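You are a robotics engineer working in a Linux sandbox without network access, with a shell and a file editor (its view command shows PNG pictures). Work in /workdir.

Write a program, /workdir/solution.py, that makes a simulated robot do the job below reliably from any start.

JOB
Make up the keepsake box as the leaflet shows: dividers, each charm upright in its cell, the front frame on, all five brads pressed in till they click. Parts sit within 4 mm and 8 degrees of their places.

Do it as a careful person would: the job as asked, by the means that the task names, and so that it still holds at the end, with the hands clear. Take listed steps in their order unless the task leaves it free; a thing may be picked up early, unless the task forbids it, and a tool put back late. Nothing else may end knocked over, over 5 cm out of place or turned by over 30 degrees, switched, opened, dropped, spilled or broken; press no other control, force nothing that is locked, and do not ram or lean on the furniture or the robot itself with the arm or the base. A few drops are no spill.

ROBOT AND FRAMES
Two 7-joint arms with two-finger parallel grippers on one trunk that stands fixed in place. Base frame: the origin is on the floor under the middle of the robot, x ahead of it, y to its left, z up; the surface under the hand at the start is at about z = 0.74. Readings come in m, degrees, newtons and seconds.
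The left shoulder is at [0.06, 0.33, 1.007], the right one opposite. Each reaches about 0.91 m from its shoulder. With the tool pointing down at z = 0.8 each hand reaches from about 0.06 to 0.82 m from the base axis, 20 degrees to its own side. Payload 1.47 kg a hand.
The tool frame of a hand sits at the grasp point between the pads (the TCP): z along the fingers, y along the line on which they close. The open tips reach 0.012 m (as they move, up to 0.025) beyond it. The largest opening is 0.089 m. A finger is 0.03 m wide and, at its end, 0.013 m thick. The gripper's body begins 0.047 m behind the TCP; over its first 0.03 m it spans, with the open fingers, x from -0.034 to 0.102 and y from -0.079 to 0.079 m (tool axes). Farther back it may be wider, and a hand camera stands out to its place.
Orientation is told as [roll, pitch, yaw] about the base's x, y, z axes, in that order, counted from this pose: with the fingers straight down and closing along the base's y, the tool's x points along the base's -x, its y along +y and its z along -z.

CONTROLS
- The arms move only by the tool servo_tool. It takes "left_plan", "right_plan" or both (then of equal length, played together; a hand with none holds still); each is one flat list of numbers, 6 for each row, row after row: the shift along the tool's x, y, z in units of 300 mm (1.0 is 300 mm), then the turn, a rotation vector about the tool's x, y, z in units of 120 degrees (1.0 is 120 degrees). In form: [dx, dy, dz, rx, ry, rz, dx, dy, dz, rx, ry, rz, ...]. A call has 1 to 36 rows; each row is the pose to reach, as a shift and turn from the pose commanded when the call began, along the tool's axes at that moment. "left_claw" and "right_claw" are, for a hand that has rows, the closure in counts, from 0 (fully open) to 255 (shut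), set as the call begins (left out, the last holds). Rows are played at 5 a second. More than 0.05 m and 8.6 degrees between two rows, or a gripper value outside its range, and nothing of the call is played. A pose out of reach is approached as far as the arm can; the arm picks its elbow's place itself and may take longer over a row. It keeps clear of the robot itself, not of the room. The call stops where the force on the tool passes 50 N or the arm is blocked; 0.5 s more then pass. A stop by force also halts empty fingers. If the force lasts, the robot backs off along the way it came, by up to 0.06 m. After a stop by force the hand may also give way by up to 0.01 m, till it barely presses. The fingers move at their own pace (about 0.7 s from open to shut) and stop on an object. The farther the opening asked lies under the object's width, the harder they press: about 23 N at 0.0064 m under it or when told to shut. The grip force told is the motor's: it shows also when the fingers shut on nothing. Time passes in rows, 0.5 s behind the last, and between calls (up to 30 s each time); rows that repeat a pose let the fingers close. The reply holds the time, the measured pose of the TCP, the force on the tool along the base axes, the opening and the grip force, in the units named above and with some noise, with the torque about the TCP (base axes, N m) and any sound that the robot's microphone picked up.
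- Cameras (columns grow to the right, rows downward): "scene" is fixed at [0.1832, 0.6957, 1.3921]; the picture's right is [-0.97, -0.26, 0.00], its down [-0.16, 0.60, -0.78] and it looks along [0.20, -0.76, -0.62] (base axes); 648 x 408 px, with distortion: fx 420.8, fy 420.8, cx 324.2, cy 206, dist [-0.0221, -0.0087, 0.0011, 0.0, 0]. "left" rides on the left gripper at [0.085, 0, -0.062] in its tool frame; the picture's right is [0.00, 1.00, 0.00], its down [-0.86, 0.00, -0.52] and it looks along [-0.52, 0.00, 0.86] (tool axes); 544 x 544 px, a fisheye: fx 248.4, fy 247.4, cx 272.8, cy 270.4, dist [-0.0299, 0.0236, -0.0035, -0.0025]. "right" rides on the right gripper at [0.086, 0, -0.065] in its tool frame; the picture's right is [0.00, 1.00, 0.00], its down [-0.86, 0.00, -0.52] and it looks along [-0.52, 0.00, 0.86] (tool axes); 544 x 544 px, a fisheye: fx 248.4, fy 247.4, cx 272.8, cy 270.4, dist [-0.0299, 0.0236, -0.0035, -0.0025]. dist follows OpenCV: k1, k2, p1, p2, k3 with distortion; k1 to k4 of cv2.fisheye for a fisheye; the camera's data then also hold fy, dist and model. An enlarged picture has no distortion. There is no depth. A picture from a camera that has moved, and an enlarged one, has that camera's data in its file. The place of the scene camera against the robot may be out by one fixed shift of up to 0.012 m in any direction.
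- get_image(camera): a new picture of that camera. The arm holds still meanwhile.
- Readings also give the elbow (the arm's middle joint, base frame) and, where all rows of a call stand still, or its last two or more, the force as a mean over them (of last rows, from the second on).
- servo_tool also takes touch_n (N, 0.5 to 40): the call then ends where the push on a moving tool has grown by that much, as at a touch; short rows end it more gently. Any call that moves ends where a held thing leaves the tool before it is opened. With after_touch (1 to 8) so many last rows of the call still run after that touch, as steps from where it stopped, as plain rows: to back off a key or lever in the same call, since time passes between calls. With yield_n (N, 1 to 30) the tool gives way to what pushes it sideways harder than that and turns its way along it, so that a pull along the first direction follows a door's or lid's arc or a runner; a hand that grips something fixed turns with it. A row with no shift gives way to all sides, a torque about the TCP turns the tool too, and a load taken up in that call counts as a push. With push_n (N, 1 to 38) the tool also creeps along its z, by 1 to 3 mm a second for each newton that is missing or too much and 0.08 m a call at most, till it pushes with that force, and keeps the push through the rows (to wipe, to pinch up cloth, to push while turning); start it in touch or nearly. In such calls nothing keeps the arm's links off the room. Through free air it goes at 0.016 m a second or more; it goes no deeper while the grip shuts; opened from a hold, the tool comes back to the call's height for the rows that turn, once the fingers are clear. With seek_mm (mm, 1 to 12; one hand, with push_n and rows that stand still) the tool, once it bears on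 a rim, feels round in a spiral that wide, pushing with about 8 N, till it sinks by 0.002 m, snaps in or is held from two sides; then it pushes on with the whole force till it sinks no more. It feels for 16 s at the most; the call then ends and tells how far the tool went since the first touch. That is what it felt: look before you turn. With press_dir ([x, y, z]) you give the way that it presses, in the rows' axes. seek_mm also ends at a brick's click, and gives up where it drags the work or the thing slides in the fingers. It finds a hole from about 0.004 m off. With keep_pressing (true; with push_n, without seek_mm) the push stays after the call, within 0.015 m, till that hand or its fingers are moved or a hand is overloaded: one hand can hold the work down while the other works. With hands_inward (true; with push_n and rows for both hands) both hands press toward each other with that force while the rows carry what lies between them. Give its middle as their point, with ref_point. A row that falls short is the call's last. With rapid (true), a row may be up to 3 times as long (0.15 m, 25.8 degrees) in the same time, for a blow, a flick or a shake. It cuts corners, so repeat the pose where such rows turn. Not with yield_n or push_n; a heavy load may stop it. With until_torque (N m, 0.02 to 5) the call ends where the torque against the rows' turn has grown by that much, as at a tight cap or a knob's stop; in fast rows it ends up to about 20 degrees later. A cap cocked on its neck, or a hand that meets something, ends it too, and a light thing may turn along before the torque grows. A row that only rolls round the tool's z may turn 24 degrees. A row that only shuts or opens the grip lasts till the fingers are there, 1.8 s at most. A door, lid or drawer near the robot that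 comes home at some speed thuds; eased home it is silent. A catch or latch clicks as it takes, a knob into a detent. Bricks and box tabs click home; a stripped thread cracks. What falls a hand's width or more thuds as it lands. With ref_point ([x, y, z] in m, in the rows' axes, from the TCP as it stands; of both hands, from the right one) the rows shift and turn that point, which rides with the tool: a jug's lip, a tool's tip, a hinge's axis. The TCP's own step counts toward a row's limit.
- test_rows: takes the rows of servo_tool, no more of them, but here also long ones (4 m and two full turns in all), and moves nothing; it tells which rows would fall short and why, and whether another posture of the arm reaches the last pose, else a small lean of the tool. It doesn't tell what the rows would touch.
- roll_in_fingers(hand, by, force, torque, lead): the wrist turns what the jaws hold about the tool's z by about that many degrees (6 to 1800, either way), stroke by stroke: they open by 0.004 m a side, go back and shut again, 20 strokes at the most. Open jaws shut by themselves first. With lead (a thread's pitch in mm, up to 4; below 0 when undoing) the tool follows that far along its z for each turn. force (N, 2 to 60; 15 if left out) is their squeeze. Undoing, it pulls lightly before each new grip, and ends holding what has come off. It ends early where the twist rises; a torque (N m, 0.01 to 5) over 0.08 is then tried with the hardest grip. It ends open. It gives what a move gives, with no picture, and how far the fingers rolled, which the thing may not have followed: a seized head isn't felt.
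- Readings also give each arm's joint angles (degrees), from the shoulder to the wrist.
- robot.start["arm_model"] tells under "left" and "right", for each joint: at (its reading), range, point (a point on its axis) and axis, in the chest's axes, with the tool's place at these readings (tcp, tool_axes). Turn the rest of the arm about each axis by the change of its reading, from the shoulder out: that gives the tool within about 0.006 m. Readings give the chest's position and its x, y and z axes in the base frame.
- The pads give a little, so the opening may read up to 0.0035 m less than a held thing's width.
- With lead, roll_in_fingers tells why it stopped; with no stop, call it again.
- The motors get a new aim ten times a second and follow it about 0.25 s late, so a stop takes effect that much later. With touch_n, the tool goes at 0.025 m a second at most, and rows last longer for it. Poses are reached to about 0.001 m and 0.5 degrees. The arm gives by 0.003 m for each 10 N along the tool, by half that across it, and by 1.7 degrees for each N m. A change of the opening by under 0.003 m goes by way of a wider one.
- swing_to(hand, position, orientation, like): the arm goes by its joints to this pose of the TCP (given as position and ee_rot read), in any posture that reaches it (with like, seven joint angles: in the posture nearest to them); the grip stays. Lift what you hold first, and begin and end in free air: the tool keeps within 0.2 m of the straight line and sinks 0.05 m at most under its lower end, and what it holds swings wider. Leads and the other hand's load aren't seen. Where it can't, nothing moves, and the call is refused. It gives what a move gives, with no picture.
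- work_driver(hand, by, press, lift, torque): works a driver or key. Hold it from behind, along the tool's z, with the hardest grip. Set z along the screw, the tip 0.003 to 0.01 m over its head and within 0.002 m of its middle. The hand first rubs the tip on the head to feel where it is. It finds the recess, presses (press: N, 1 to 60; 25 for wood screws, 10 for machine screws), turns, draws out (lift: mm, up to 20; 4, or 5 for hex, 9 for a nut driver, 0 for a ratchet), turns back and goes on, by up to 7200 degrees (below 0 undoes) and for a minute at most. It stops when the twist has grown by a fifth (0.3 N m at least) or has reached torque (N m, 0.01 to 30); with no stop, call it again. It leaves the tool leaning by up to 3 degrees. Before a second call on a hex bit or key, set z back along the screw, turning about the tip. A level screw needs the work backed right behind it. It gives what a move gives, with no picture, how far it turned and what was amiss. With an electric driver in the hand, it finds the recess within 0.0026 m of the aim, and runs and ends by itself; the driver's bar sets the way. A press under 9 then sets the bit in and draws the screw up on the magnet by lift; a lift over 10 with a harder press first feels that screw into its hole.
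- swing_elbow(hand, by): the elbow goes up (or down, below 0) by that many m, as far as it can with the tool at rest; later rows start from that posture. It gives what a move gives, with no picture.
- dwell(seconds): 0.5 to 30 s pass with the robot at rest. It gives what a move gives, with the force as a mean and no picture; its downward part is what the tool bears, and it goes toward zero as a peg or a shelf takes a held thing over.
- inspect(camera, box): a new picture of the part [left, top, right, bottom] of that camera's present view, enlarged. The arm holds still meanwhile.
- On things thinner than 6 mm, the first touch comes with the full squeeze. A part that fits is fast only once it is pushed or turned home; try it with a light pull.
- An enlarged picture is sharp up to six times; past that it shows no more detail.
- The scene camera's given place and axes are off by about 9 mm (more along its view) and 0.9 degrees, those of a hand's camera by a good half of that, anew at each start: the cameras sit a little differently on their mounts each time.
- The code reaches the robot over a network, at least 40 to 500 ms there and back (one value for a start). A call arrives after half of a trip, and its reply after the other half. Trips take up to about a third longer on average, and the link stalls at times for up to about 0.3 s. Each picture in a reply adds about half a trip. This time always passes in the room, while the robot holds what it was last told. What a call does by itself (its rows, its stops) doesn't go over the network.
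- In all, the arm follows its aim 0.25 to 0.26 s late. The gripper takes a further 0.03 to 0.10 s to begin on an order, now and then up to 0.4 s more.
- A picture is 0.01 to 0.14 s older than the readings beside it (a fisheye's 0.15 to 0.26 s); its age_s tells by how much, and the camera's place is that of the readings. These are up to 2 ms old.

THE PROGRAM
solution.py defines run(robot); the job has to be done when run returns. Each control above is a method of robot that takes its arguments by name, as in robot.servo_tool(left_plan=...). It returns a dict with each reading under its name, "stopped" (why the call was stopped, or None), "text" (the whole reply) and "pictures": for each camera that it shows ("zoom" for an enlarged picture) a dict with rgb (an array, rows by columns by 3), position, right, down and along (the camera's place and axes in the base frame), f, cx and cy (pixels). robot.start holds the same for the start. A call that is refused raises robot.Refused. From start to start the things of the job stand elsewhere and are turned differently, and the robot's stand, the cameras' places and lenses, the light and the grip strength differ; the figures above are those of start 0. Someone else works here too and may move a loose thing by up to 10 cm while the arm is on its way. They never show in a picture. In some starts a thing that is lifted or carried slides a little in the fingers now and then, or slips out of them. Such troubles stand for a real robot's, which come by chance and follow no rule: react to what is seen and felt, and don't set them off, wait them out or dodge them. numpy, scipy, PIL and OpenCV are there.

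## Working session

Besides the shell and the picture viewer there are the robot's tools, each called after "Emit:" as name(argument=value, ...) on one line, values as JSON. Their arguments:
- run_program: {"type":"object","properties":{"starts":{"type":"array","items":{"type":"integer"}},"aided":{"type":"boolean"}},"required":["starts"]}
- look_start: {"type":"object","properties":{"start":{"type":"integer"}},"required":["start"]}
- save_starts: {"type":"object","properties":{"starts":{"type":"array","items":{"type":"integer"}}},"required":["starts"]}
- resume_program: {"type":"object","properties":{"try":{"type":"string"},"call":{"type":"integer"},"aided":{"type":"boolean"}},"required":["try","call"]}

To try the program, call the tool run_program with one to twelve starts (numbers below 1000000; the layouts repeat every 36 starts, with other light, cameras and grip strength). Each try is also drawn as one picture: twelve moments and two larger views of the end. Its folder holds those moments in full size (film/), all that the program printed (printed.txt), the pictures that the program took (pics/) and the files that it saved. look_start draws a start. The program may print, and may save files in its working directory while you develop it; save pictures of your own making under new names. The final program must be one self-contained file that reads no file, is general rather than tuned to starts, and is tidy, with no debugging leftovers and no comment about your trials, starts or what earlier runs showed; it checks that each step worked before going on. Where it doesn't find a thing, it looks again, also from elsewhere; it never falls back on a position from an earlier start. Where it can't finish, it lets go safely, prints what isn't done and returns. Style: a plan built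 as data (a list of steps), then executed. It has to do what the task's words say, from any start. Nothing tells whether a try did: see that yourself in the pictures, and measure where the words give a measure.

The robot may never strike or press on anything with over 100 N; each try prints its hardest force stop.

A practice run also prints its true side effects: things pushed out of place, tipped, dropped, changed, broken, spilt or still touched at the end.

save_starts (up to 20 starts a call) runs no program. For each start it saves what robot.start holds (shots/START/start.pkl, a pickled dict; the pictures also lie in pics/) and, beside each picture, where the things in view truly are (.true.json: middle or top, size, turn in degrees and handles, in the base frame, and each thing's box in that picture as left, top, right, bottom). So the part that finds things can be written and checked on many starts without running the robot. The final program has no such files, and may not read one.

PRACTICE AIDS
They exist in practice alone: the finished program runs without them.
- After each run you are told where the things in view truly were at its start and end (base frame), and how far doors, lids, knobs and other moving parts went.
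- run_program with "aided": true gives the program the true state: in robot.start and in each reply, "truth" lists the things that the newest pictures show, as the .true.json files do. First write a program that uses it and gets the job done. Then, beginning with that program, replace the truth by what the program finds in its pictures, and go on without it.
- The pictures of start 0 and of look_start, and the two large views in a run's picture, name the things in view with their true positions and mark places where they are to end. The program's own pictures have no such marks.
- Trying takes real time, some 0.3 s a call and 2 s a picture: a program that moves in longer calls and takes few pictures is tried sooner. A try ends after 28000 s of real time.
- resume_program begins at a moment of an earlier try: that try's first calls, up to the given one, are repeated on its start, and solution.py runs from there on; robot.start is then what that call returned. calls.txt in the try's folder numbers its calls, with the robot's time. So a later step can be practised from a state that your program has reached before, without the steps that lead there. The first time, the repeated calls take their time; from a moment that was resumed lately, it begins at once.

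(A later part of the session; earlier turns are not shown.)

View /workdir/view/a.png

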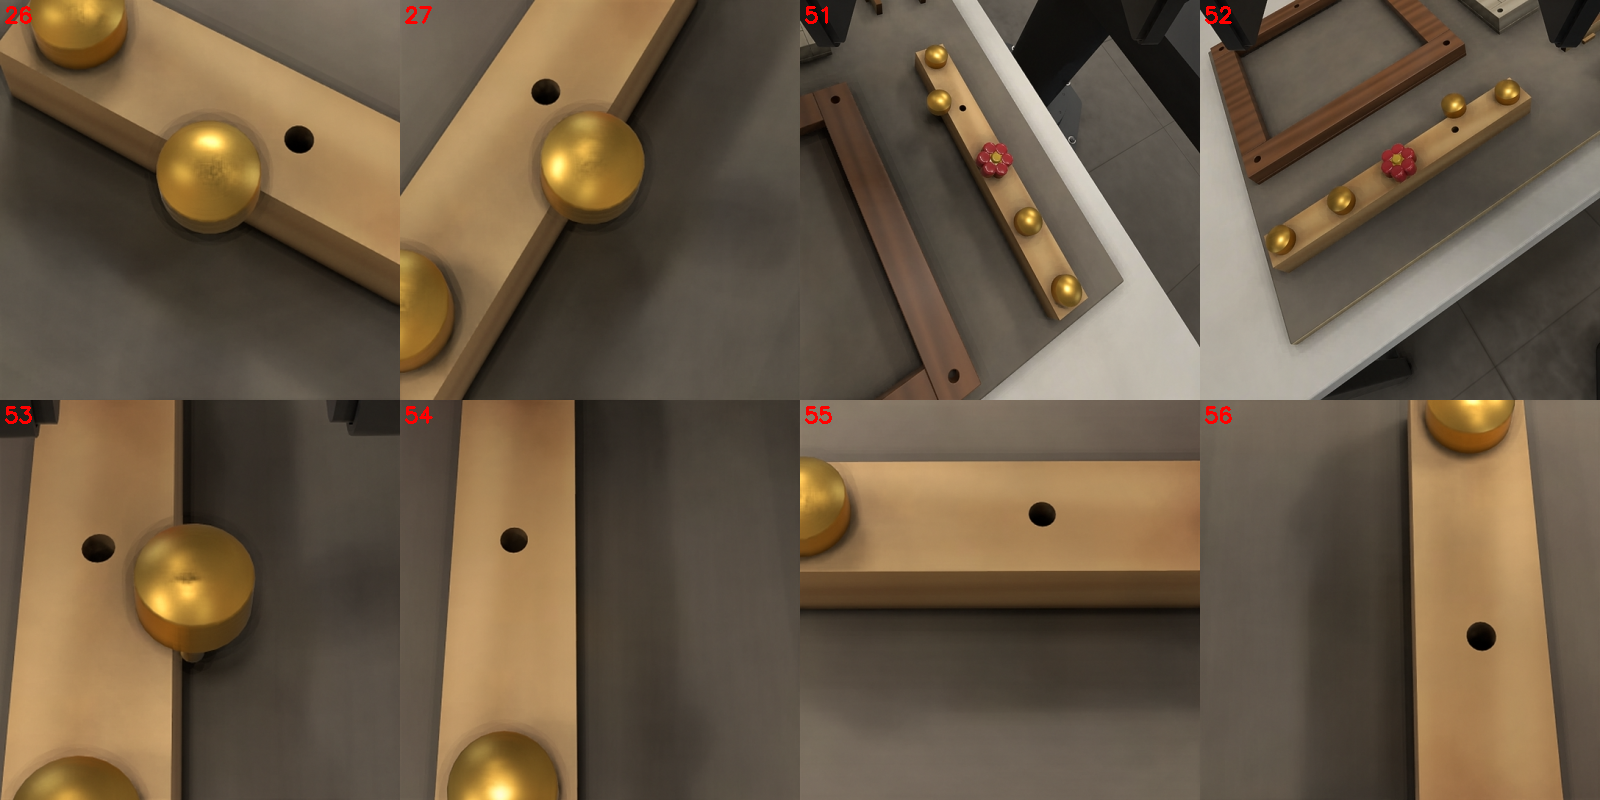

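View /workdir/runs/027_start142/film.png

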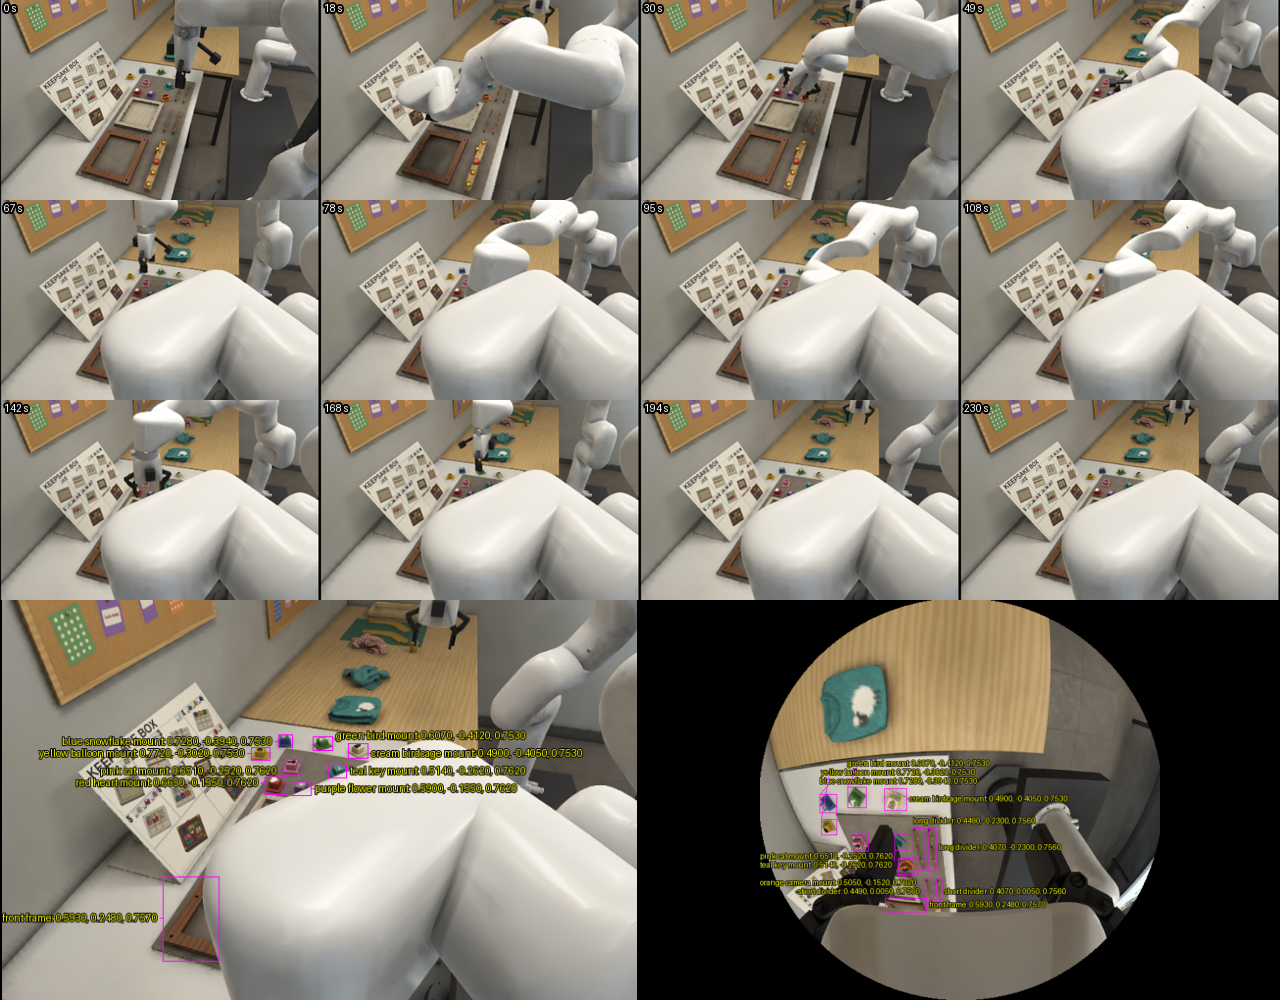

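```bash
cd /workdir; cat src/a_base.py src/b_camera.py src/c_arm.py src/d_hand.py
```

```text
"""Makes up the keepsake box: dividers, charms, front frame and brads, in the leaflet's order.

Lengths are in metres. Poses are 4 x 4 matrices in the base frame. A part's own frame has its origin in the middle of
its underside (a brad's: under its head) and, once the part is in the box, the box's axes: x toward the hanger, z up.
"""
import itertools
import re
from dataclasses import dataclass, field, replace
from functools import partial

import cv2
import numpy as np
from scipy.optimize import least_squares
from scipy.spatial import ConvexHull
from scipy.spatial.transform import Rotation

MM = 0.001
UP = np.array([0.0, 0.0, 1.0])


class Trouble(Exception):
    """An action did not work out; the step that it belongs to may be tried again."""


# ---------------------------------------------------------------------------------------------------------- geometry

def pose(position=(0, 0, 0), rotation=None):
    matrix = np.eye(4)
    matrix[:3, 3] = position
    if rotation is not None:
        matrix[:3, :3] = rotation
    return matrix


def turn(axis, degrees):
    """The rotation about the named axis, as a pose."""
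    return pose(rotation=Rotation.from_euler(axis, degrees, degrees=True).as_matrix())


def shift(x=0.0, y=0.0, z=0.0):
    return pose((x, y, z))


def nudge(vector):
    """The pose for a shift and a rotation vector (radians)."""
    return pose(vector[:3], Rotation.from_rotvec(vector[3:6]).as_matrix())


def inverse(matrix):
    return pose(-matrix[:3, :3].T @ matrix[:3, 3], matrix[:3, :3].T)


def apply(matrix, points):
    return np.asarray(points, float) @ matrix[:3, :3].T + matrix[:3, 3]


def unit(vectors):
    vectors = np.asarray(vectors, float)
    return vectors / np.maximum(np.linalg.norm(vectors, axis=-1, keepdims=True), 1e-12)


def gap(first, second):
    """How far two poses are apart: metres and degrees."""
    angle = Rotation.from_matrix(first[:3, :3].T @ second[:3, :3]).magnitude()
    return np.linalg.norm(first[:3, 3] - second[:3, 3]), np.degrees(angle)


def lean(matrix):
    """The angle in degrees between a pose's z axis and the vertical."""
    return np.degrees(np.arccos(np.clip(matrix[2, 2], -1, 1)))


def heading(matrix):
    return np.degrees(np.arctan2(matrix[1, 0] - matrix[0, 1], matrix[0, 0] + matrix[1, 1]))


def between(first, second, share):
    rotation = Rotation.from_matrix(first[:3, :3].T @ second[:3, :3]).as_rotvec()
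    return pose(first[:3, 3] + share * (second[:3, 3] - first[:3, 3]),
                first[:3, :3] @ Rotation.from_rotvec(share * rotation).as_matrix())


def raised(matrix, height):
    return shift(z=height) @ matrix


@dataclass
class Block:
    """A cuboid: the pose of its middle and its half sizes."""
    pose: np.ndarray
    half: np.ndarray

    def moved(self, matrix):
        return Block(matrix @ self.pose, self.half)

    def corners(self):
        return apply(self.pose, np.array(list(itertools.product((-1, 1), repeat=3))) * self.half)

    def distance(self, points):
        """The signed distance of points from the surface."""
        return self.distance_within(np.moveaxis((points - self.pose[:3, 3]) @ self.pose[:3, :3], -1, 0))

    def distance_within(self, coordinates):
        """The same for points given as the arrays of their x, y and z in the cuboid's own frame."""
        x, y, z = (np.abs(values) - float(half) for values, half in zip(coordinates, self.half))
        outside = np.sqrt(np.maximum(x, 0) ** 2 + np.maximum(y, 0) ** 2 + np.maximum(z, 0) ** 2)
        return outside + np.minimum(np.maximum(np.maximum(x, y), z), 0)

    def hides(self, points, eye, margin=0.0):
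        """Whether the cuboid, grown by the margin, lies between each point and the eye."""
        start = (points - self.pose[:3, 3]) @ self.pose[:3, :3]
        way = (eye - points) @ self.pose[:3, :3]
        way = np.where(np.abs(way) < 1e-9, 1e-9, way)
        near, far = (-self.half - margin - start) / way, (self.half + margin - start) / way
        enter, leave = np.minimum(near, far).max(axis=-1), np.maximum(near, far).min(axis=-1)
        return (enter < leave) & (leave > 0) & (enter < 1)


def block(x, y, z):
    """The cuboid with these ranges, given in millimetres."""
    ranges = np.sort(np.array([x, y, z], float), axis=1) * MM
    return Block(pose(ranges.mean(axis=1)), (ranges[:, 1] - ranges[:, 0]) / 2)


# ----------------------------------------------------------------------------------------------------------- pictures

def tones(rgb, white):
    """Colours as a log brightness and two log ratios that give the hue (their angle) and its depth (their length)."""
    logs = np.log(np.asarray(rgb, np.float32) / white.astype(np.float32) + 0.03)
    return logs @ np.array([[0.333, 0.333, 0.333], [0.816, -0.408, -0.408], [0, 0.707, -0.707]], np.float32).T


class View:
    """A picture from a hand's camera, with the tool's pose and the camera's pose in the tool frame (its mount)."""

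    def __init__(self, picture, tool, mount, white, blockers):
        self.picture, self.tool, self.white, self.blockers = picture, tool, white, blockers
        self.rgb = np.ascontiguousarray(picture["rgb"])
        self.focal = np.array([picture["f"], picture.get("fy", picture["f"])])
        self.centre = np.array([picture["cx"], picture["cy"]])
        self.fisheye = picture.get("model") == "fisheye"
        self.dist = picture.get("dist")
        self.size = np.array(self.rgb.shape[1::-1])
        self.remount(mount)

    def remount(self, mount):
        self.mount, self.pose = mount, self.tool @ mount
        self.eye = self.pose[:3, 3]

    def behind(self, solids):
        """The same view, in which these blocks hide things too."""
        cores = [Block(solid.pose, solid.half - 1.5 * MM) for solid in solids if solid.half.min() > 2 * MM]
        return View(self.picture, self.tool, self.mount, self.white, self.blockers + cores)

    def _bend(self, angle):
        return 1 + sum(k * angle ** (2 * n + 2) for n, k in enumerate(self.dist))

    def project(self, points):
        local = (np.asarray(points, float) - self.eye) @ self.pose[:3, :3]
        side, depth = local[..., :2], local[..., 2:]
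        if self.fisheye:
            radius = np.maximum(np.linalg.norm(side, axis=-1, keepdims=True), 1e-12)
            angle = np.arctan2(radius, depth)
            flat = side / radius * angle * self._bend(np.minimum(angle, 1.4))
        else:
            flat = side / np.maximum(depth, 1e-3)
        return flat * self.focal + self.centre

    def rays(self, pixels):
        flat = (np.asarray(pixels, float) - self.centre) / self.focal
        if self.fisheye:
            bent = angle = np.maximum(np.linalg.norm(flat, axis=-1, keepdims=True), 1e-12)
            for _ in range(6):
                angle = bent / self._bend(np.minimum(angle, 1.4))
            local = np.concatenate([flat / bent * np.sin(angle), np.cos(angle)], axis=-1)
        else:
            local = np.concatenate([flat, np.ones_like(flat[..., :1])], axis=-1)
        return unit(local) @ self.pose[:3, :3].T

    def on_level(self, pixels, height):
        """Where the pixels' rays meet the level plane at that height."""
        rays = self.rays(pixels)
        return self.eye + rays * (height - self.eye[2]) / np.minimum(rays[..., 2:], -1e-6)

    def grain(self, points):
        """The size of a pixel at the points."""
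        return np.linalg.norm(np.mean(points, axis=0) - self.eye) / self.focal[0]

    def shows(self, points, border=4):
        """Whether the points lie in the picture and are not behind the hand."""
        points = np.asarray(points, float)
        pixels = self.project(points)
        seen = ((pixels >= border) & (pixels < self.size - 1 - border)).all(axis=-1)
        if self.fisheye:
            seen &= np.linalg.norm(pixels - self.centre, axis=-1) < self.size.min() / 2 - 8 - border
        for blocker in self.blockers:
            seen &= ~blocker.hides(points, self.eye)
        return seen

    def sample(self, pixels, image=None):
        """The image's values at an (n, m, 2) array of pixels."""
        image = self.rgb if image is None else image
        return cv2.remap(image, np.asarray(pixels, np.float32), None, cv2.INTER_LINEAR,
                         borderMode=cv2.BORDER_REPLICATE).astype(np.float32)


class Chart:
    """A true-to-scale grid on the xy plane of a pose. Rows run against x and columns against y."""

    def __init__(self, plane, half, step):
        self.plane, self.step = plane, step
        self.reach = np.round(np.broadcast_to(half, 2) / step).astype(int)
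        self.shape = tuple(2 * self.reach + 1)
        self.points = self.point(np.stack(np.indices(self.shape), axis=-1))

    def point(self, cells):
        flat = (self.reach - np.asarray(cells, float)) * self.step
        return apply(self.plane, np.concatenate([flat, np.zeros_like(flat[..., :1])], axis=-1))

    def draw(self, view, image=None):
        return view.sample(view.project(self.points), image)


# --------------------------------------------------------------------------------------------------------------- arms

TOOL_DOWN = np.diag([-1.0, 1.0, -1.0, 1.0])
CAMERA = np.array([0.085, 0.0, -0.062])
CAMERA_AIM = unit([-0.36, 0.0, 0.93])
PICK_PLAY, PUT_PLAY = 8 * MM, 5 * MM
ROWS_A_CALL = 22                # so few that no call turns the tool by half a turn
OPENINGS = np.array([0.0, 7.7, 18.7, 32.8, 46.9, 68.2, 88.8]) * MM
CLAW_COUNTS = np.array([251, 230, 200, 160, 120, 60, 0])
TIP_REACH = np.array([25.0, 25.2, 25.3, 24.7, 23.4, 19.4, 12.2]) * MM


def tip_reach(opening):
    """How far the fingertips reach beyond the TCP."""
    return float(np.interp(opening, OPENINGS, TIP_REACH))


def hand_blocks(opening):
    """The fingers, their links and the gripper's body, in the tool frame."""
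    inner, tip = opening / 2 / MM, tip_reach(opening) / MM
    blocks = [block((-34, 34), (-60, 60), (-150, -47))]
    for side in (-1, 1):
        blocks.append(block((-15, 15), (side * inner, side * (inner + 13)), (tip - 40, tip)))
        blocks.append(block((-19, 19), (side * inner, side * (inner + 35)), (-70, tip - 36)))
    return blocks


def hand_bulk(tool, opening):
    """The whole hand at a tool pose, with its camera and its wrist."""
    blocks = hand_blocks(opening) + [block((34, 108), (-24, 24), (-140, -42)), block((-55, 55), (-55, 55), (-300, -120))]
    return [solid.moved(tool) for solid in blocks]


def finger_balls(width, play=0.0):
    """Small balls (x, y, z, radius in the tool frame) on the room that the fingers sweep as they open by the play."""
    inner, outer, tip = width / 2 / MM, (width + play) / 2 / MM + 13, tip_reach(width) / MM
    return np.array([(x, side * y, tip - z, 0.5) for side in (-1, 1) for x in np.linspace(-14.5, 14.5, 7)
                     for y in np.linspace(inner + 0.5, outer - 0.5, 4) for z in (0.5, 8, 17, 28)
                     if z < 1 or abs(x) > 14 or y > outer - 1]) * MM


def body_balls(width):
    """Balls that enclose the fingers' links, the gripper's body, its camera and the wrist."""
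    inner, tip = width / 2 / MM, tip_reach(width) / MM
    balls = [(0, 0, -z, 50) for z in (100, 150, 200, 250)]
    balls += [(85, 0, -64, 24), (62, 0, -95, 22), (40, 0, -125, 22), (-50, 0, -135, 30)]
    for side in (-1, 1):
        balls += [(0, side * (inner + 15), tip - 52, 20), (0, side * 48, -78, 32)]
    return np.array(balls) * MM


def clearance(tools, balls, obstacles, enough=0.03):
    """For each tool pose, how far the balls that ride on it keep from the obstacles, as far as that is under enough."""
    tools = np.asarray(tools).reshape(-1, 4, 4)
    middle = (balls[:, :3].min(axis=0) + balls[:, :3].max(axis=0)) / 2
    reach = (np.linalg.norm(balls[:, :3] - middle, axis=1) + balls[:, 3]).max()
    middles = tools[:, :3, :3] @ middle + tools[:, :3, 3]
    centres = np.vstack([balls[:, :3].T, np.ones(len(balls))]).astype(np.float32)
    least = np.full(len(tools), enough)
    for obstacle in obstacles:
        near = (obstacle.distance(middles) < reach + least) & (least > -5 * MM)
        if near.any():
            local = (inverse(obstacle.pose) @ tools[near])[:, :3].transpose(1, 0, 2).astype(np.float32) @ centres
            least[near] = np.minimum(least[near], (obstacle.distance_within(local) - balls[:, 3]).min(axis=1))
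    return least


class Kinematics:
    """An arm's joints, for many postures at once."""

    def __init__(self, model, chest):
        self.zero, self.limits = np.radians(model["at"]), np.radians(model["range"])
        self.points = apply(chest, model["point"])
        self.axes = unit(model["axis"]) @ chest[:3, :3].T
        self.tool = chest @ pose(model["tcp"], Rotation.from_matrix(np.array(model["tool_axes"]).T).as_matrix())
        self.shoulder = self.points[0]
        self.screws = np.zeros((7, 4, 4))
        self.screws[:, :3, :3] = np.cross(np.eye(3), self.axes[:, None])
        self.screws[:, :3, 3] = np.cross(self.points, self.axes)

    def forward(self, joints):
        """The tool's poses, and each joint's point and axis."""
        angles = (joints - self.zero)[..., None, None]
        chain = np.eye(4) + np.sin(angles) * self.screws + (1 - np.cos(angles)) * (self.screws @ self.screws)
        for joint in range(1, 7):
            chain[:, joint] = chain[:, joint - 1] @ chain[:, joint]
        points, axes = ((chain[..., :3, :3] @ vectors[..., None])[..., 0] for vectors in (self.points, self.axes))
        return chain[:, -1] @ self.tool, points + chain[..., :3, 3], axes

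    def solve(self, targets):
        """Elbow-up postures for the tool poses, and how many degrees each keeps from a limit (below 0: no reach).

        The wrist's nearness to the other arm's column counts as a limit too."""
        targets = np.asarray(targets)
        wrist = targets[:, :3, 3] - 0.28 * targets[:, :3, 2] - self.shoulder
        joints = np.tile(np.radians([0.0, 10, 0, 115, 0, 55, 0]), (len(targets), 1))
        joints[:, 0] = np.arctan2(wrist[:, 1], wrist[:, 0]) * self.axes[0, 2]
        tool, _, axes = self.forward(joints)
        joints[:, 6] = np.arctan2((np.cross(tool[:, :3, 0], targets[:, :3, 0]) * axes[:, 6]).sum(axis=1),
                                  (tool[:, :3, 0] * targets[:, :3, 0]).sum(axis=1))
        ease = np.array([1, 1, 0.05, 1, 0.5, 1, 1])
        short = np.ones(len(targets), bool)
        for _ in range(16):
            tool, points, axes = self.forward(joints[short])
            twist = np.cross(tool[:, :3, :3], targets[short, :3, :3], axis=1).sum(axis=2) / 2
            error = np.concatenate([targets[short, :3, 3] - tool[:, :3, 3], 0.3 * twist], axis=1)
            slopes = np.concatenate([np.cross(axes, tool[:, None, :3, 3] - points), 0.3 * axes], axis=2)
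            weighted = slopes * ease[:, None]
            system = weighted.transpose(0, 2, 1) @ slopes + 2e-4 * np.eye(6)
            step = (weighted @ np.linalg.solve(system, error[..., None]))[..., 0]
            joints[short] += step * np.minimum(1, 0.35 / np.maximum(np.abs(step).max(axis=1, keepdims=True), 1e-9))
            short[short] = np.linalg.norm(error, axis=1) > 0.5 * MM
            if not short.any():
                break
        joints[:, 6] = (joints[:, 6] + np.pi) % (2 * np.pi) - np.pi
        room = np.degrees(np.minimum(joints - self.limits[:, 0], self.limits[:, 1] - joints))
        room[:, 3] = np.minimum(room[:, 3], np.degrees(joints[:, 3]) - 35)
        room[:, 4] = 80 - np.degrees(np.abs(joints[:, 4]))
        to_other_arm = np.linalg.norm((wrist + self.shoulder * (0, 2, 0))[:, :2], axis=1)
        return joints, np.where(short, -1.0, np.minimum(room.min(axis=1), 400 * (to_other_arm - 0.19)))


@dataclass
class Load:
    """What a hand holds: the part, its pose in the tool frame and the width that is gripped."""
    part: "Part"
    held: np.ndarray
    width: float


class Hand:
    """One arm with its gripper and camera. All hands share one dict of the newest readings."""

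    def __init__(self, robot, name, readings):
        self.robot, self.name, self.readings = robot, name, readings
        chest = pose(readings["chest position"], Rotation.from_matrix(np.array(readings["chest axes"]).T).as_matrix())
        self.arm = Kinematics(readings["arm_model"][name], chest)
        self.lens = readings["pictures"][name]
        axes = Rotation.from_matrix(np.array([self.lens[axis] for axis in ("right", "down", "along")]).T).as_matrix()
        self.mount = inverse(self.tool) @ pose(self.lens["position"], axes)
        self.white = np.full(3, 200.0)
        self.aim = self.tool
        self.claw = 0
        self.load = None
        self.sounds = []

    def read(self, what):
        return self.readings[f"{self.name}_{what}"]

    @property
    def tool(self):
        return pose(self.read("position")) @ turn("xyz", self.read("ee_rot")) @ TOOL_DOWN

    @property
    def joints(self):
        return np.radians(self.read("joint angles"))

    @property
    def opening(self):
        return self.read("width")

    def balls(self):
        """Balls in the tool frame that stand for the hand, at its present and its ordered opening, and for its load."""
        ordered = np.interp(self.claw, CLAW_COUNTS[::-1], OPENINGS[::-1]) if self.load is None else self.opening
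        groups = [balls(width) for width in {self.opening, ordered} for balls in (finger_balls, body_balls)]
        if self.load is not None:
            groups.append(self.load.part.shape.balls(self.load.held))
        return np.concatenate(groups)

    def bulk(self):
        """Blocks that stand for the hand and its load where they are now."""
        carried = [] if self.load is None else self.load.part.shape.blocks(self.tool @ self.load.held)
        return hand_bulk(self.tool, self.opening) + carried

    def call(self, control, **arguments):
        try:
            reply = getattr(self.robot, control)(**arguments)
        except self.robot.Refused as refusal:
            raise Trouble(f"{control} was refused: {refusal}") from None
        self.readings.update(reply)
        self.sounds += re.findall(r"\b(?:snap|pop)\b", reply["text"])
        return reply

    def play(self, poses, **options):
        """Goes through the poses, a row for each. Gives the last reply; its "stopped" tells of a stop."""
        for rows in (poses[first:first + ROWS_A_CALL] for first in range(0, len(poses), ROWS_A_CALL)):
            plan = []
            for target in rows:
                step = inverse(self.aim) @ target
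                plan += [*(step[:3, 3] / 0.3), *(Rotation.from_matrix(step[:3, :3]).as_rotvec(degrees=True) / 120)]
            reply = self.call("servo_tool", **{f"{self.name}_plan": [float(value) for value in plan],
                                               f"{self.name}_claw": self.claw}, **options)
            self.aim = self._commanded(rows, reply["stopped"], "push_n" in options)
            if self.load is not None and self.opening < self.load.width / 2:
                raise Trouble(f"the {self.load.part.kind.name} slipped out of the fingers")
            if reply["stopped"]:
                break
        return reply

    def _commanded(self, poses, stopped, pushed):
        """The pose that the controller holds after a call, from which the next rows count."""
        aim, tool = poses[-1].copy(), self.tool
        if stopped and "measured" in stopped:
            aim = tool
        elif stopped:
            stretch = [between(a, b, share) for a, b in zip([self.aim, *poses], poses) for share in np.linspace(0, 1, 21)]
            aim = min(stretch, key=lambda option: np.linalg.norm(option[:3, 3] - tool[:3, 3]))
        elif pushed:
            aim[2, 3] = tool[2, 3]
        distance, angle = gap(aim, tool)
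        return aim if distance < 6 * MM and angle < 2.5 else tool

    def rows_to(self, target, pace=0.03, start=None):
        start = self.aim if start is None else start
        distance, angle = gap(start, target)
        count = int(max(1, np.ceil(distance / pace), np.ceil(angle / 7)))
        return [between(start, target, (row + 1) / count) for row in range(count)]

    def glide(self, target, pace=0.03, **options):
        """Goes to the pose on a straight line, by the pace each row."""
        return self.play(self.rows_to(target, pace) + [target], **options)

    def settle(self):
        """Lets the hand come to rest in free air. A small bob frees an arm that has stopped short."""
        self.play([raised(self.aim, 3 * MM), self.aim, self.aim])
        self.aim = self.tool

    def swing(self, target, joints):
        """Goes to the pose by the joints. Gives False if the robot finds no such way."""
        angles = Rotation.from_matrix((target @ TOOL_DOWN)[:3, :3]).as_euler("xyz", degrees=True)
        try:
            reply = self.call("swing_to", hand=self.name, position=target[:3, 3].tolist(), orientation=angles.tolist(),
                              like=np.degrees(joints).tolist())
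        except Trouble:
            return False
        self.aim = self.tool if reply["stopped"] else target
        return True

    def set_opening(self, opening):
        """Sets the opening that the fingers take with the next rows."""
        self.claw = 255 if opening <= 0 else int(round(np.interp(opening, OPENINGS, CLAW_COUNTS)))

    def grip(self, opening, rows=3):
        self.set_opening(opening)
        return self.play([self.aim] * rows)

    def view_of(self, picture):
        tool = self.tool
        return View(picture, tool, self.mount, self.white, [solid.moved(tool) for solid in hand_blocks(self.opening)])

    def look(self):
        return self.view_of(self.call("get_image", camera=self.name)["pictures"][self.name])

    def look_closely(self, points):
        """An enlarged picture of the part of the view that holds the points."""
        wide = self.view_of(self.lens)
        pixels = wide.project(points)
        low, high = pixels.min(axis=0), pixels.max(axis=0)
        half = np.clip((high - low).max() / 2 + 8, 45, 170)
        middle = np.clip((low + high) / 2, half + 20, wide.size - half - 20)
        box = [int(value) for value in (*(middle - half), *(middle + half))]
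        return self.view_of(self.call("inspect", camera=self.name, box=box)["pictures"]["zoom"])
```

```bash
cd /workdir; cat src/e_shapes.py src/f1_vision.py
```

```text
# ------------------------------------------------------------------------------------------------------------- shapes

class Solid:
    """A convex body, given by its corners."""

    def __init__(self, corners):
        self.corners = np.array(corners, float)
        self.hull = ConvexHull(self.corners)
        self.planes = np.unique(np.round(self.hull.equations, 6), axis=0)
        low, high = self.corners.min(axis=0), self.corners.max(axis=0)
        self.block = Block(pose((low + high) / 2), (high - low) / 2)

    def depth(self, points):
        """How deep the points lie inside; below 0 outside."""
        return -(points @ self.planes[:, :3].T + self.planes[:, 3]).max(axis=-1)

    def hides(self, points, eye):
        outside = points @ self.planes[:, :3].T + self.planes[:, 3]
        closing = (points - eye) @ self.planes[:, :3].T
        share = outside / np.where(np.abs(closing) < 1e-12, 1e-12, closing)
        enter = np.where(closing > 0, share, 0).max(axis=-1)
        return np.maximum(enter, 0) < np.where(closing < 0, share, 1).min(axis=-1)

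    def edges(self, spacing):
        """Samples along the edges: the point, the edge's direction and the normals of the two faces that meet."""
        hull, samples = self.hull, []
        for face, others in enumerate(hull.neighbors):
            for other in others[others > face]:
                first, second = hull.equations[[face, other], :3]
                if first @ second < 0.9999:
                    start, end = hull.points[np.intersect1d(hull.simplices[face], hull.simplices[other])]
                    count = max(int(np.ceil(np.linalg.norm(end - start) / spacing)), 4 * int(spacing > 2 * MM))
                    samples += [(start + (end - start) * (index + 0.5) / count, unit(end - start), first, second)
                                for index in range(count)]
        return np.array(samples)


def cuboid(x, y, z):
    return Solid(block(x, y, z).corners())


def lathe(profile, centre=(0, 0), sides=24):
    """A round body from (radius, height) pairs in millimetres."""
    angles = np.arange(sides) * 2 * np.pi / sides
    return Solid(np.array([(centre[0] + radius * np.cos(angle), centre[1] + radius * np.sin(angle), height)
                           for radius, height in profile for angle in angles]) * MM)


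def ring(outer, inner, z):
    """Four bars round a window; the half sizes and heights are in millimetres."""
    (x, y), (u, v) = outer, inner
    return [cuboid((side * u, side * x), (-y, y), z) for side in (-1, 1)] + [
        cuboid((-u, u), (side * v, side * y), z) for side in (-1, 1)]


class Pinch:
    """The ways to hold a part by one pair of faces: tool poses in its frame, by attitude and by spot on the pads.

    The faces are given by their middle, a turn whose y runs across them, their distance and their size, in
    millimetres. A hold has to cover the least share of what the best one covers."""

    def __init__(self, middle, across, width, size, tilts, least, cost=0.0, clear_of=()):
        self.width = width * MM
        spots = np.array([(x, 0, z) for x in np.linspace(-0.5, 0.5, 9) * size[0]
                          for z in np.linspace(-0.5, 0.5, 21) * size[1]]) * MM
        offsets = np.array([shift(aside * MM, 0, depth * MM) for aside in (0, -5, 5, -10, 10)
                            for depth in np.arange(1.5 - size[1] / 2, size[1] / 2 + 5, 1.5)])
        tips = np.array([turn("y", tilt) @ TOOL_DOWN @ turn("z", flip) for tilt in tilts for flip in (0, 180)])
        tips = tips[:, None] @ offsets
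        on_pad = (spots - tips[:, :, None, :3, 3]) @ tips[:, :, :3, :3]
        share = ((np.abs(on_pad[..., 0]) < 13.5 * MM) & (on_pad[..., 2] < -0.5 * MM)).mean(axis=-1)
        share /= share.max()
        self.tools = pose(np.array(middle) * MM) @ across @ tips @ shift(z=-tip_reach(self.width))
        room = clearance(self.tools, finger_balls(self.width, PICK_PLAY), [solid.block for solid in clear_of])
        excess = 15 * np.abs(offsets[:, 0, 3]) + 100 * np.maximum(offsets[:, 2, 3] - size[1] / 2 * MM, 0)
        self.costs = np.where((share >= least) & (room.reshape(share.shape) > 1 * MM),
                              cost + 1.5 * (1 - share) + excess, np.inf)


@dataclass
class Shape:
    """What a kind of part looks like and how it is handled."""
    solids: list
    pinches: list = ()
    turns: int = 1                  # it looks the same after so many even turns about its z
    rests: list = (np.eye(4),)      # the attitudes in which it lies still
    stances: list = (np.eye(4),)    # those in which it can be let go on the mat
    offers: list = ()               # those in which it can go from hand to hand
    giving: list = ()               # the pinches that then leave room for the other hand
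    drop: float = 0.0               # how far above its place it may be let go
    slack: float = 2 * MM           # how far short of its place it has passed all that it could catch on
    wobble: float = 15.0            # how far it may lean, in degrees, where it lies on an edge
    trimmings: list = ()            # further solids, which only hide things
    slides: list = ()               # moves after which it looks nearly the same
    ends: list = ()                 # points near its ends, each with whether it lies inside
    flip: np.ndarray = None         # a half turn after which only its markings tell a difference
    notches: list = ()              # points on its faces, each with whether a notch is cut there
    likeness_turns: int = 2
    holes: np.ndarray = field(default_factory=lambda: np.zeros((0, 3)))
    hole_radius: float = 0.0

    def __post_init__(self):
        self.corners = np.concatenate([solid.corners for solid in self.solids])
        self.middle = (self.corners.min(axis=0) + self.corners.max(axis=0)) / 2
        self.radius = np.linalg.norm(self.corners - self.middle, axis=1).max()
        self.small = self.radius < 0.05
        self.heart = np.average([solid.block.pose[:3, 3] for solid in self.solids], axis=0,
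                                weights=[solid.hull.volume for solid in self.solids])
        self.spins = np.array([turn("z", 360 * index / self.turns) for index in range(self.turns)])
        edges = []
        for solid in self.solids:
            samples = solid.edges(max(1.2 * MM, self.radius / 35))
            point, _, first, second = samples.transpose(1, 0, 2)
            probes = point + 0.1 * MM * np.array([first - second, second - first, first + second])
            buried = [(other.depth(probes) > 0).any(axis=0) for other in self.solids if other is not solid]
            edges.append(samples[~np.any(buried, axis=0)] if buried else samples)
        self.edges = np.concatenate(edges)
        self.outline = np.concatenate([self.edges[::max(1, len(self.edges) // 100), 0],
                                       self.corners[ConvexHull(self.corners).vertices]])

    def blocks(self, place):
        return [solid.block.moved(place) for solid in self.solids]

    def balls(self, place=np.eye(4)):
        return np.column_stack([apply(place, self.outline), np.zeros(len(self.outline))])

    def surroundings(self, place, margin):
        """Points that mark out the part, with a margin."""
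        corners = apply(place, self.corners)
        return np.concatenate([corners + way * margin for way in (*np.eye(3)[:2], *-np.eye(3)[:2])])

    def sits(self, place, seat, ease=1):
        """Whether no corner is farther from where the seat puts it than a part that is home can be, times the ease."""
        misses = np.abs([apply(place @ spin, self.corners) - apply(seat, self.corners) for spin in self.spins])
        return (misses.max(axis=1) < ease * np.array([3.5, 3.5, 3]) * MM).all(axis=1).any()

    def resting(self, attitude, point):
        """The pose in which the part has this attitude and lies on a level support, its middle over the point."""
        corners = apply(attitude, self.corners)
        return pose(point - [*apply(attitude, self.middle)[:2], corners[:, 2].min()]) @ attitude


# ------------------------------------------------------------------------------------------------------------ the kit

BY_Y, BY_X = turn("z", 0), turn("z", 90)
BOX_TOP, BOX_FLOOR, FRAME_SEAT, BRAD_SEAT = 21 * MM, 5 * MM, 17 * MM, 34 * MM
BOX_HALF = np.array([89, 101]) * MM
CELL_PITCH = np.array([49, 57]) * MM
HOLES = np.array([(82, 0), (82, 94), (82, -94), (-82, 94), (-82, -94)]) * MM
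BOX_HOLES = np.column_stack([HOLES, np.full(5, BOX_TOP)])


def box_shape():
    solids = ring(BOX_HALF / MM, (75, 87), (0, 21)) + ring((75, 87), (71, 83), (0, 19))
    return Shape(solids + [cuboid((-71, 71), (-83, 83), (0, 5))], holes=BOX_HOLES, hole_radius=2.3 * MM)


def divider_shape(length, notch, whole, notched, across):
    """A strip on edge: whole over one range of heights, notched over the other. It lies along x, turned by across."""
    stretches = [(-length / 2, -notch - 3), (3 - notch, notch - 3), (notch + 3, length / 2)]
    bars = [cuboid((-length / 2, length / 2), (-2.5, 2.5), whole)] + [cuboid(x, (-2.5, 2.5), notched) for x in stretches]
    spin = turn("z", across)
    by_faces = [Pinch(apply(spin, (share * length, 0, 9)), spin, 5, (30, 10), range(-30, 31, 10), 0.2, 3 * abs(share))
                for share in (0, -0.25, 0.25)]
    by_edges = [Pinch(apply(spin, (way * share * length, 0, 7)), spin @ turn("x", 90), 14, (30, 4), (-15, 0, 15), 0.5,
                      3 * abs(share - 0.32)) for share in (0.2, 0.32, 0.44) for way in (-1, 1)]
    marks = [(apply(spin, (way * notch, y, 7 + z * np.sign(np.mean(heights) - 7))) * MM, heights == notched)
             for way in (-1, 1) for heights in (whole, notched) for y, z in ((-2.5, 4.5), (2.5, 4.5), (0, 7))]
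    rests = [spin @ turn("x", roll) @ inverse(spin) for roll in (0, 90, 45)]
    return Shape([Solid(apply(spin, bar.corners)) for bar in bars], by_faces + by_edges, turns=2, rests=rests,
                 offers=rests[2:], giving=by_edges, drop=2 * MM, slack=5 * MM,
                 slides=[pose(apply(spin, (way * 6 * MM, 0, 0))) for way in (-1, 1)],
                 ends=[(apply(spin, (way * (length / 2 + beyond), 0, 7)) * MM, beyond < 0)
                       for way in (-1, 1) for beyond in (-4, 9)],
                 flip=shift(z=14 * MM) @ spin @ turn("x", 180) @ inverse(spin), notches=marks)


def charm_shape():
    plate, stem = cuboid((-20.8, 20.8), (-24.8, 24.8), (0, 3)), cuboid((-13.8, 13.8), (-13.8, 13.8), (3, 23.9))
    tilts = (0, -10, 10, -20, 20, -30, 30, -40, 40, -50, 50, -65, 65, -80, 80)
    pinches = [Pinch((0, 0, 13.5), across, 28, (28, 21), tilts, least=0.22, clear_of=[plate]) for across in (BY_Y, BY_X)]
    pinches += [Pinch((0, 0, 1.5), across, width, (30, 3), (120, 135, 150, 180, 210, 225, 240), least=0.4, cost=2)
                for across, width in ((BY_Y, 50), (BY_X, 42))]
    pinches += [Pinch(apply(spin, (0, rim / 2 - half, 1.5)), spin @ turn("x", 90), 3, (30, rim), range(-45, 46, 15),
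                      least=0.5, cost=3, clear_of=[stem])
                for angle, half, rim in ((0, 24.8, 11), (90, 20.8, 7), (180, 24.8, 11), (270, 20.8, 7))
                for spin in [turn("z", angle)]]
    stances = [np.eye(4)] + [turn(axis, sign * angle) for axis, angle in (("y", 108), ("x", 118)) for sign in (-1, 1)]
    return Shape([plate, stem], pinches, rests=[*stances, turn("x", 180)], stances=stances, drop=6 * MM,
                 offers=[turn(axis, angle) for axis in "xy" for angle in (-60, 60)], giving=pinches[2:4],
                 slack=7 * MM, flip=turn("z", 180), trimmings=[lathe([(12, 24), (12, 26)], sides=8)])


def frame_shape():
    solids = ring((93.7, 105.7), (70.1, 82.1), (4, 15.9)) + ring((93.7, 105.7), (89.8, 101.8), (0, 4))
    middles = [((side * 81.9, along, 10), BY_X) for side in (-1, 1) for along in (-28.5, 28.5)]
    middles += [((along, side * 93.9, 10), BY_Y) for side in (-1, 1) for along in (-24.5, 24.5)]
    pinches = [Pinch(middle, across, 23.8, (30, 12), range(-30, 31, 15), least=0.5) for middle, across in middles]
    return Shape(solids, pinches, drop=6 * MM, flip=turn("z", 180),
                 holes=np.column_stack([HOLES, np.full(5, 16 * MM)]), hole_radius=3 * MM)


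BRAD_TILTS = (-10, -5, 5, 10, *range(-165, 181, 15))


def brad_shape(head, pinches, turns):
    """A brad with this head, which is best held by these pinches; else by its pin, or by its head's thickness."""
    pin = lathe([(1.85, 0), (1.85, -17.3), (0.6, -18.9)], sides=12)
    rim = max(solid.corners[:, 1].max() for solid in head) / MM
    pinches = [*pinches, Pinch((0, 0, -12), BY_Y, 3.7, (1, 14), range(120, 241, 15), least=0.6, cost=1.5, clear_of=head),
               Pinch((0, -rim / 2, 5), turn("x", 90), 10, (8, rim), np.arange(0, 360 / turns, 15),
                     least=0.5, cost=3, clear_of=[pin])]
    return Shape([*head, pin], pinches, turns, rests=[np.eye(4), turn("x", 180), turn("x", 90)],
                 stances=[turn("x", 90)], drop=6 * MM, slides=[shift(z=8 * MM) @ turn("x", 180)], likeness_turns=turns)


def brass_shape():
    head = lathe([(9, 0), (9, 7.9), (6.3, 9.6), (3.1, 10.7), (0, 11)])
    return brad_shape([head], [Pinch((0, 0, 4.5), BY_Y, 18, (3, 9), BRAD_TILTS, least=0.55)], turns=24)


def flower_shape():
    petals = [lathe([(4.65, 0), (4.65, 8.2), (3.7, 9.4)], apply(turn("z", angle), (8.2, 0, 0))[:2], sides=12)
              for angle in range(0, 360, 60)]
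    pinches = [Pinch((0, 0, 4.5), BY_Y, 23.8, (9, 9), BRAD_TILTS, least=0.5),
               Pinch((0, 0, 4.5), BY_X, 26, (3, 9), BRAD_TILTS, least=0.6, cost=0.8)]
    return brad_shape([*petals, lathe([(8.5, 0.3), (8.5, 9), (3.5, 11)], sides=12)], pinches, turns=6)


BOX, CHARM, FRAME, BRASS, FLOWER = box_shape(), charm_shape(), frame_shape(), brass_shape(), flower_shape()
LONG = divider_shape(173, 28.5, whole=(0, 7), notched=(7, 14), across=90)
SHORT = divider_shape(149, 24.5, whole=(7, 14), notched=(0, 7), across=0)
STRIP = Shape([cuboid((-12, 12), (-106, 106), (0, 22))], turns=2, wobble=0, slides=[shift(y=-6 * MM), shift(y=6 * MM)],
              holes=np.array([(0, y, 22) for y in range(-94, 95, 47)]) * MM)


# ------------------------------------------------------------------------------------------------------------- seeing

def brightness(rgb):
    return np.log(rgb.astype(np.float32).mean(axis=-1) + 6)


def spot_box(view, height):
    """The rough pose of the box, whose pale rim stands out from the mat on all four sides."""
    chart = Chart(shift(view.eye[0] + 0.1, view.eye[1], height + BOX_TOP), 0.42, 2.5 * MM)
    image = chart.draw(view, brightness(view.rgb))
    seen = view.shows(chart.points).astype(np.float32)
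    half = np.round(BOX_HALF / chart.step).astype(int)
    best = (-np.inf, None)
    for angle in range(-90, 90, 3):
        spin = cv2.getRotationMatrix2D(tuple(map(float, chart.reach[::-1])), -angle, 1)
        turned, valid = (cv2.warpAffine(layer, spin, chart.shape[::-1]) for layer in (image, seen))
        score = 0
        for axis in (0, 1):
            size = (3, half[1 - axis] * 2 // 3)[::1 if axis else -1]
            bands, whole = cv2.blur(turned, size), cv2.blur(valid, size) > 0.8
            for side, along in itertools.product((-1, 1), (-2, 0, 2)):
                def band(layer, outward):
                    return np.roll(layer, (side * (half[axis] + outward), along * half[1 - axis] // 3), (axis, 1 - axis))
                step = np.clip(band(bands, -3) - band(bands, 3), -0.3, 0.3)
                score = score + step * (band(whole, -3) & band(whole, 3))
        cell = np.unravel_index(score.argmax(), score.shape)
        if score[cell] > best[0]:
            offset = (chart.reach - cell) * chart.step
            best = (score[cell], chart.plane @ turn("z", angle) @ shift(*offset, -BOX_TOP))
    return best[1], best[0]


def spot_leaflet(view, guess):
    """The pose of the leaflet's foot, by the dark square picture of the finished box just above it; or None."""
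    chart = Chart(guess @ shift(0, -0.101, 0.046) @ turn("y", -90), (0.09, 0.13), 1 * MM)
    image, seen = chart.draw(view, brightness(view.rgb)), view.shows(chart.points)
    image = np.where(seen, image, np.median(image))
    score = (cv2.blur(image, (100, 90)) - cv2.blur(image, (75, 67)))[60:-60, 60:-60]
    square = chart.point(np.array(np.unravel_index(score.argmax(), score.shape)) + 60)
    aside = view.on_level(view.project(square), chart.plane[2, 3]) - chart.plane[:3, 3]
    return pose(aside) @ guess if score.max() > 0.2 else None


def hole_centre(view, plane, radius):
    """The pixel of the middle of a dark hole near the plane's origin, or None."""
    chart = Chart(plane, radius + 4 * MM, 0.2 * MM)
    if not view.shows(chart.points[::10, ::10]).all():
        return None
    image = chart.draw(view).mean(axis=-1)
    cells = np.stack(np.indices(chart.shape), axis=-1)
    middle = chart.reach.astype(float)
    for _ in range(5):
        distance = np.linalg.norm(cells - middle, axis=-1) * chart.step
        wood = np.median(image[(distance > radius + 1.2 * MM) & (distance < radius + 2.4 * MM)])
        dark = np.percentile(image[distance < radius], 30)
        if dark > 0.8 * wood:
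            return None
        weight = np.clip(((wood - image) / (wood - dark) - 0.25) / 0.4, 0, 1) * (distance < radius + 1.4 * MM)
        middle = (weight[..., None] * cells).sum(axis=(0, 1)) / weight.sum()
    found_radius = np.sqrt(weight.sum() / np.pi) * chart.step
    return view.project(chart.point(middle)) if 0.7 * radius < found_radius < 1.4 * radius else None


def spot_holes(view, guess, holes, radius, slack):
    """Finds a pattern of holes up to the slack from where the guess puts it. Gives {index: pixel}."""
    plane = guess @ shift(z=holes[0, 2])
    chart = Chart(plane, np.abs(holes[:, :2]).max() * 1.2 + slack + 0.01, 0.6 * MM)
    image = chart.draw(view, brightness(view.rgb))
    size = 2 * int(radius / chart.step * 1.7) + 1
    closed = cv2.morphologyEx(image, cv2.MORPH_CLOSE, cv2.getStructuringElement(cv2.MORPH_ELLIPSE, (size, size)))
    spots = cv2.GaussianBlur(np.minimum(closed - image, 0.6), (0, 0), radius / chart.step * 0.6)
    spots = np.maximum(spots - cv2.blur(spots, (2 * size, 2 * size)), 0) * view.shows(chart.points)
    loose = cv2.dilate(spots, np.ones((3, 3), np.uint8))
    span = int(slack / chart.step)
    give = min(1.0, slack / 0.02)
    best = (-1, None)
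    for scale, angle in itertools.product(1 + give * np.linspace(-0.09, 0.09, 13), give * np.linspace(-6, 6, 13)):
        cells = np.round(chart.reach - scale * apply(turn("z", angle), holes)[:, :2] / chart.step).astype(int)
        total = sum(np.sqrt(loose[row - span:row + span + 1, column - span:column + span + 1]) for row, column in cells)
        offset = np.unravel_index(total.argmax(), total.shape)
        if total[offset] > best[0]:
            best = (total[offset], cells + offset - span)
    found = {index: hole_centre(view, pose(chart.point(cell), plane[:3, :3]), radius) for index, cell in enumerate(best[1])}
    return {index: pixel for index, pixel in found.items() if pixel is not None}


def hole_misses(view, found, points):
    """How far, in metres across the line of sight, the holes found as {index: pixel} lie from their points."""
    return np.ravel([(view.project(points[index]) - pixel) * view.grain(points[[index]]) for index, pixel in found.items()])


def fit_poses(misses, doubts, noise):
    """The small changes of pose, one for each row of doubts, that make the misses least; and the typical miss left."""
    doubts = np.array(doubts)

    def changes(values):
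        return [nudge(row) for row in values.reshape(doubts.shape) * doubts]

    def misfit(values):
        return np.concatenate([misses(*changes(values)) / noise, values])

    rough = least_squares(misfit, np.zeros(doubts.size)).x
    best = changes(least_squares(misfit, rough, loss="cauchy", f_scale=3).x)
    return best, np.percentile(np.abs(misses(*best)), 75)


def fit_holes(view, found, guess, holes, doubt):
    """The level pose of a pattern of holes that is in doubt by so many metres, and the typical miss."""
    (change,), miss = fit_poses(lambda change: hole_misses(view, found, apply(guess @ change, holes)),
                                [(doubt, doubt, 1e-4, 1e-4, 1e-4, 6 * doubt)], 0.15 * MM)
    return guess @ change, miss


def fit_mounts(series, box):
    """The box's pose, the cameras' mounts and the typical miss, from each camera's list of (view, holes found).

    Each view also has the noise of the arm's readings allowed for."""
    mounts = [sightings[0][0].mount for sightings in series]
    shots = [(camera, *sighting) for camera, sightings in enumerate(series) for sighting in sightings]

    def misses(box_change, *changes):
        for (camera, view, _), noise in zip(shots, changes[len(series):]):
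            view.remount(noise @ mounts[camera] @ changes[camera])
        holes = apply(box @ box_change, BOX_HOLES)
        return np.concatenate([hole_misses(view, found, holes) for _, view, found in shots])

    doubts = [(0.02, 0.02, 0.01, 0.002, 0.002, 0.2), *[(0.012,) * 3 + (0.02,) * 3] * len(series),
              *[(0.15 * MM,) * 3 + (0.001,) * 3] * len(shots)]
    (box_change, *changes), miss = fit_poses(misses, doubts, 0.05 * MM)
    return box @ box_change, [mount @ change for mount, change in zip(mounts, changes)], miss
```

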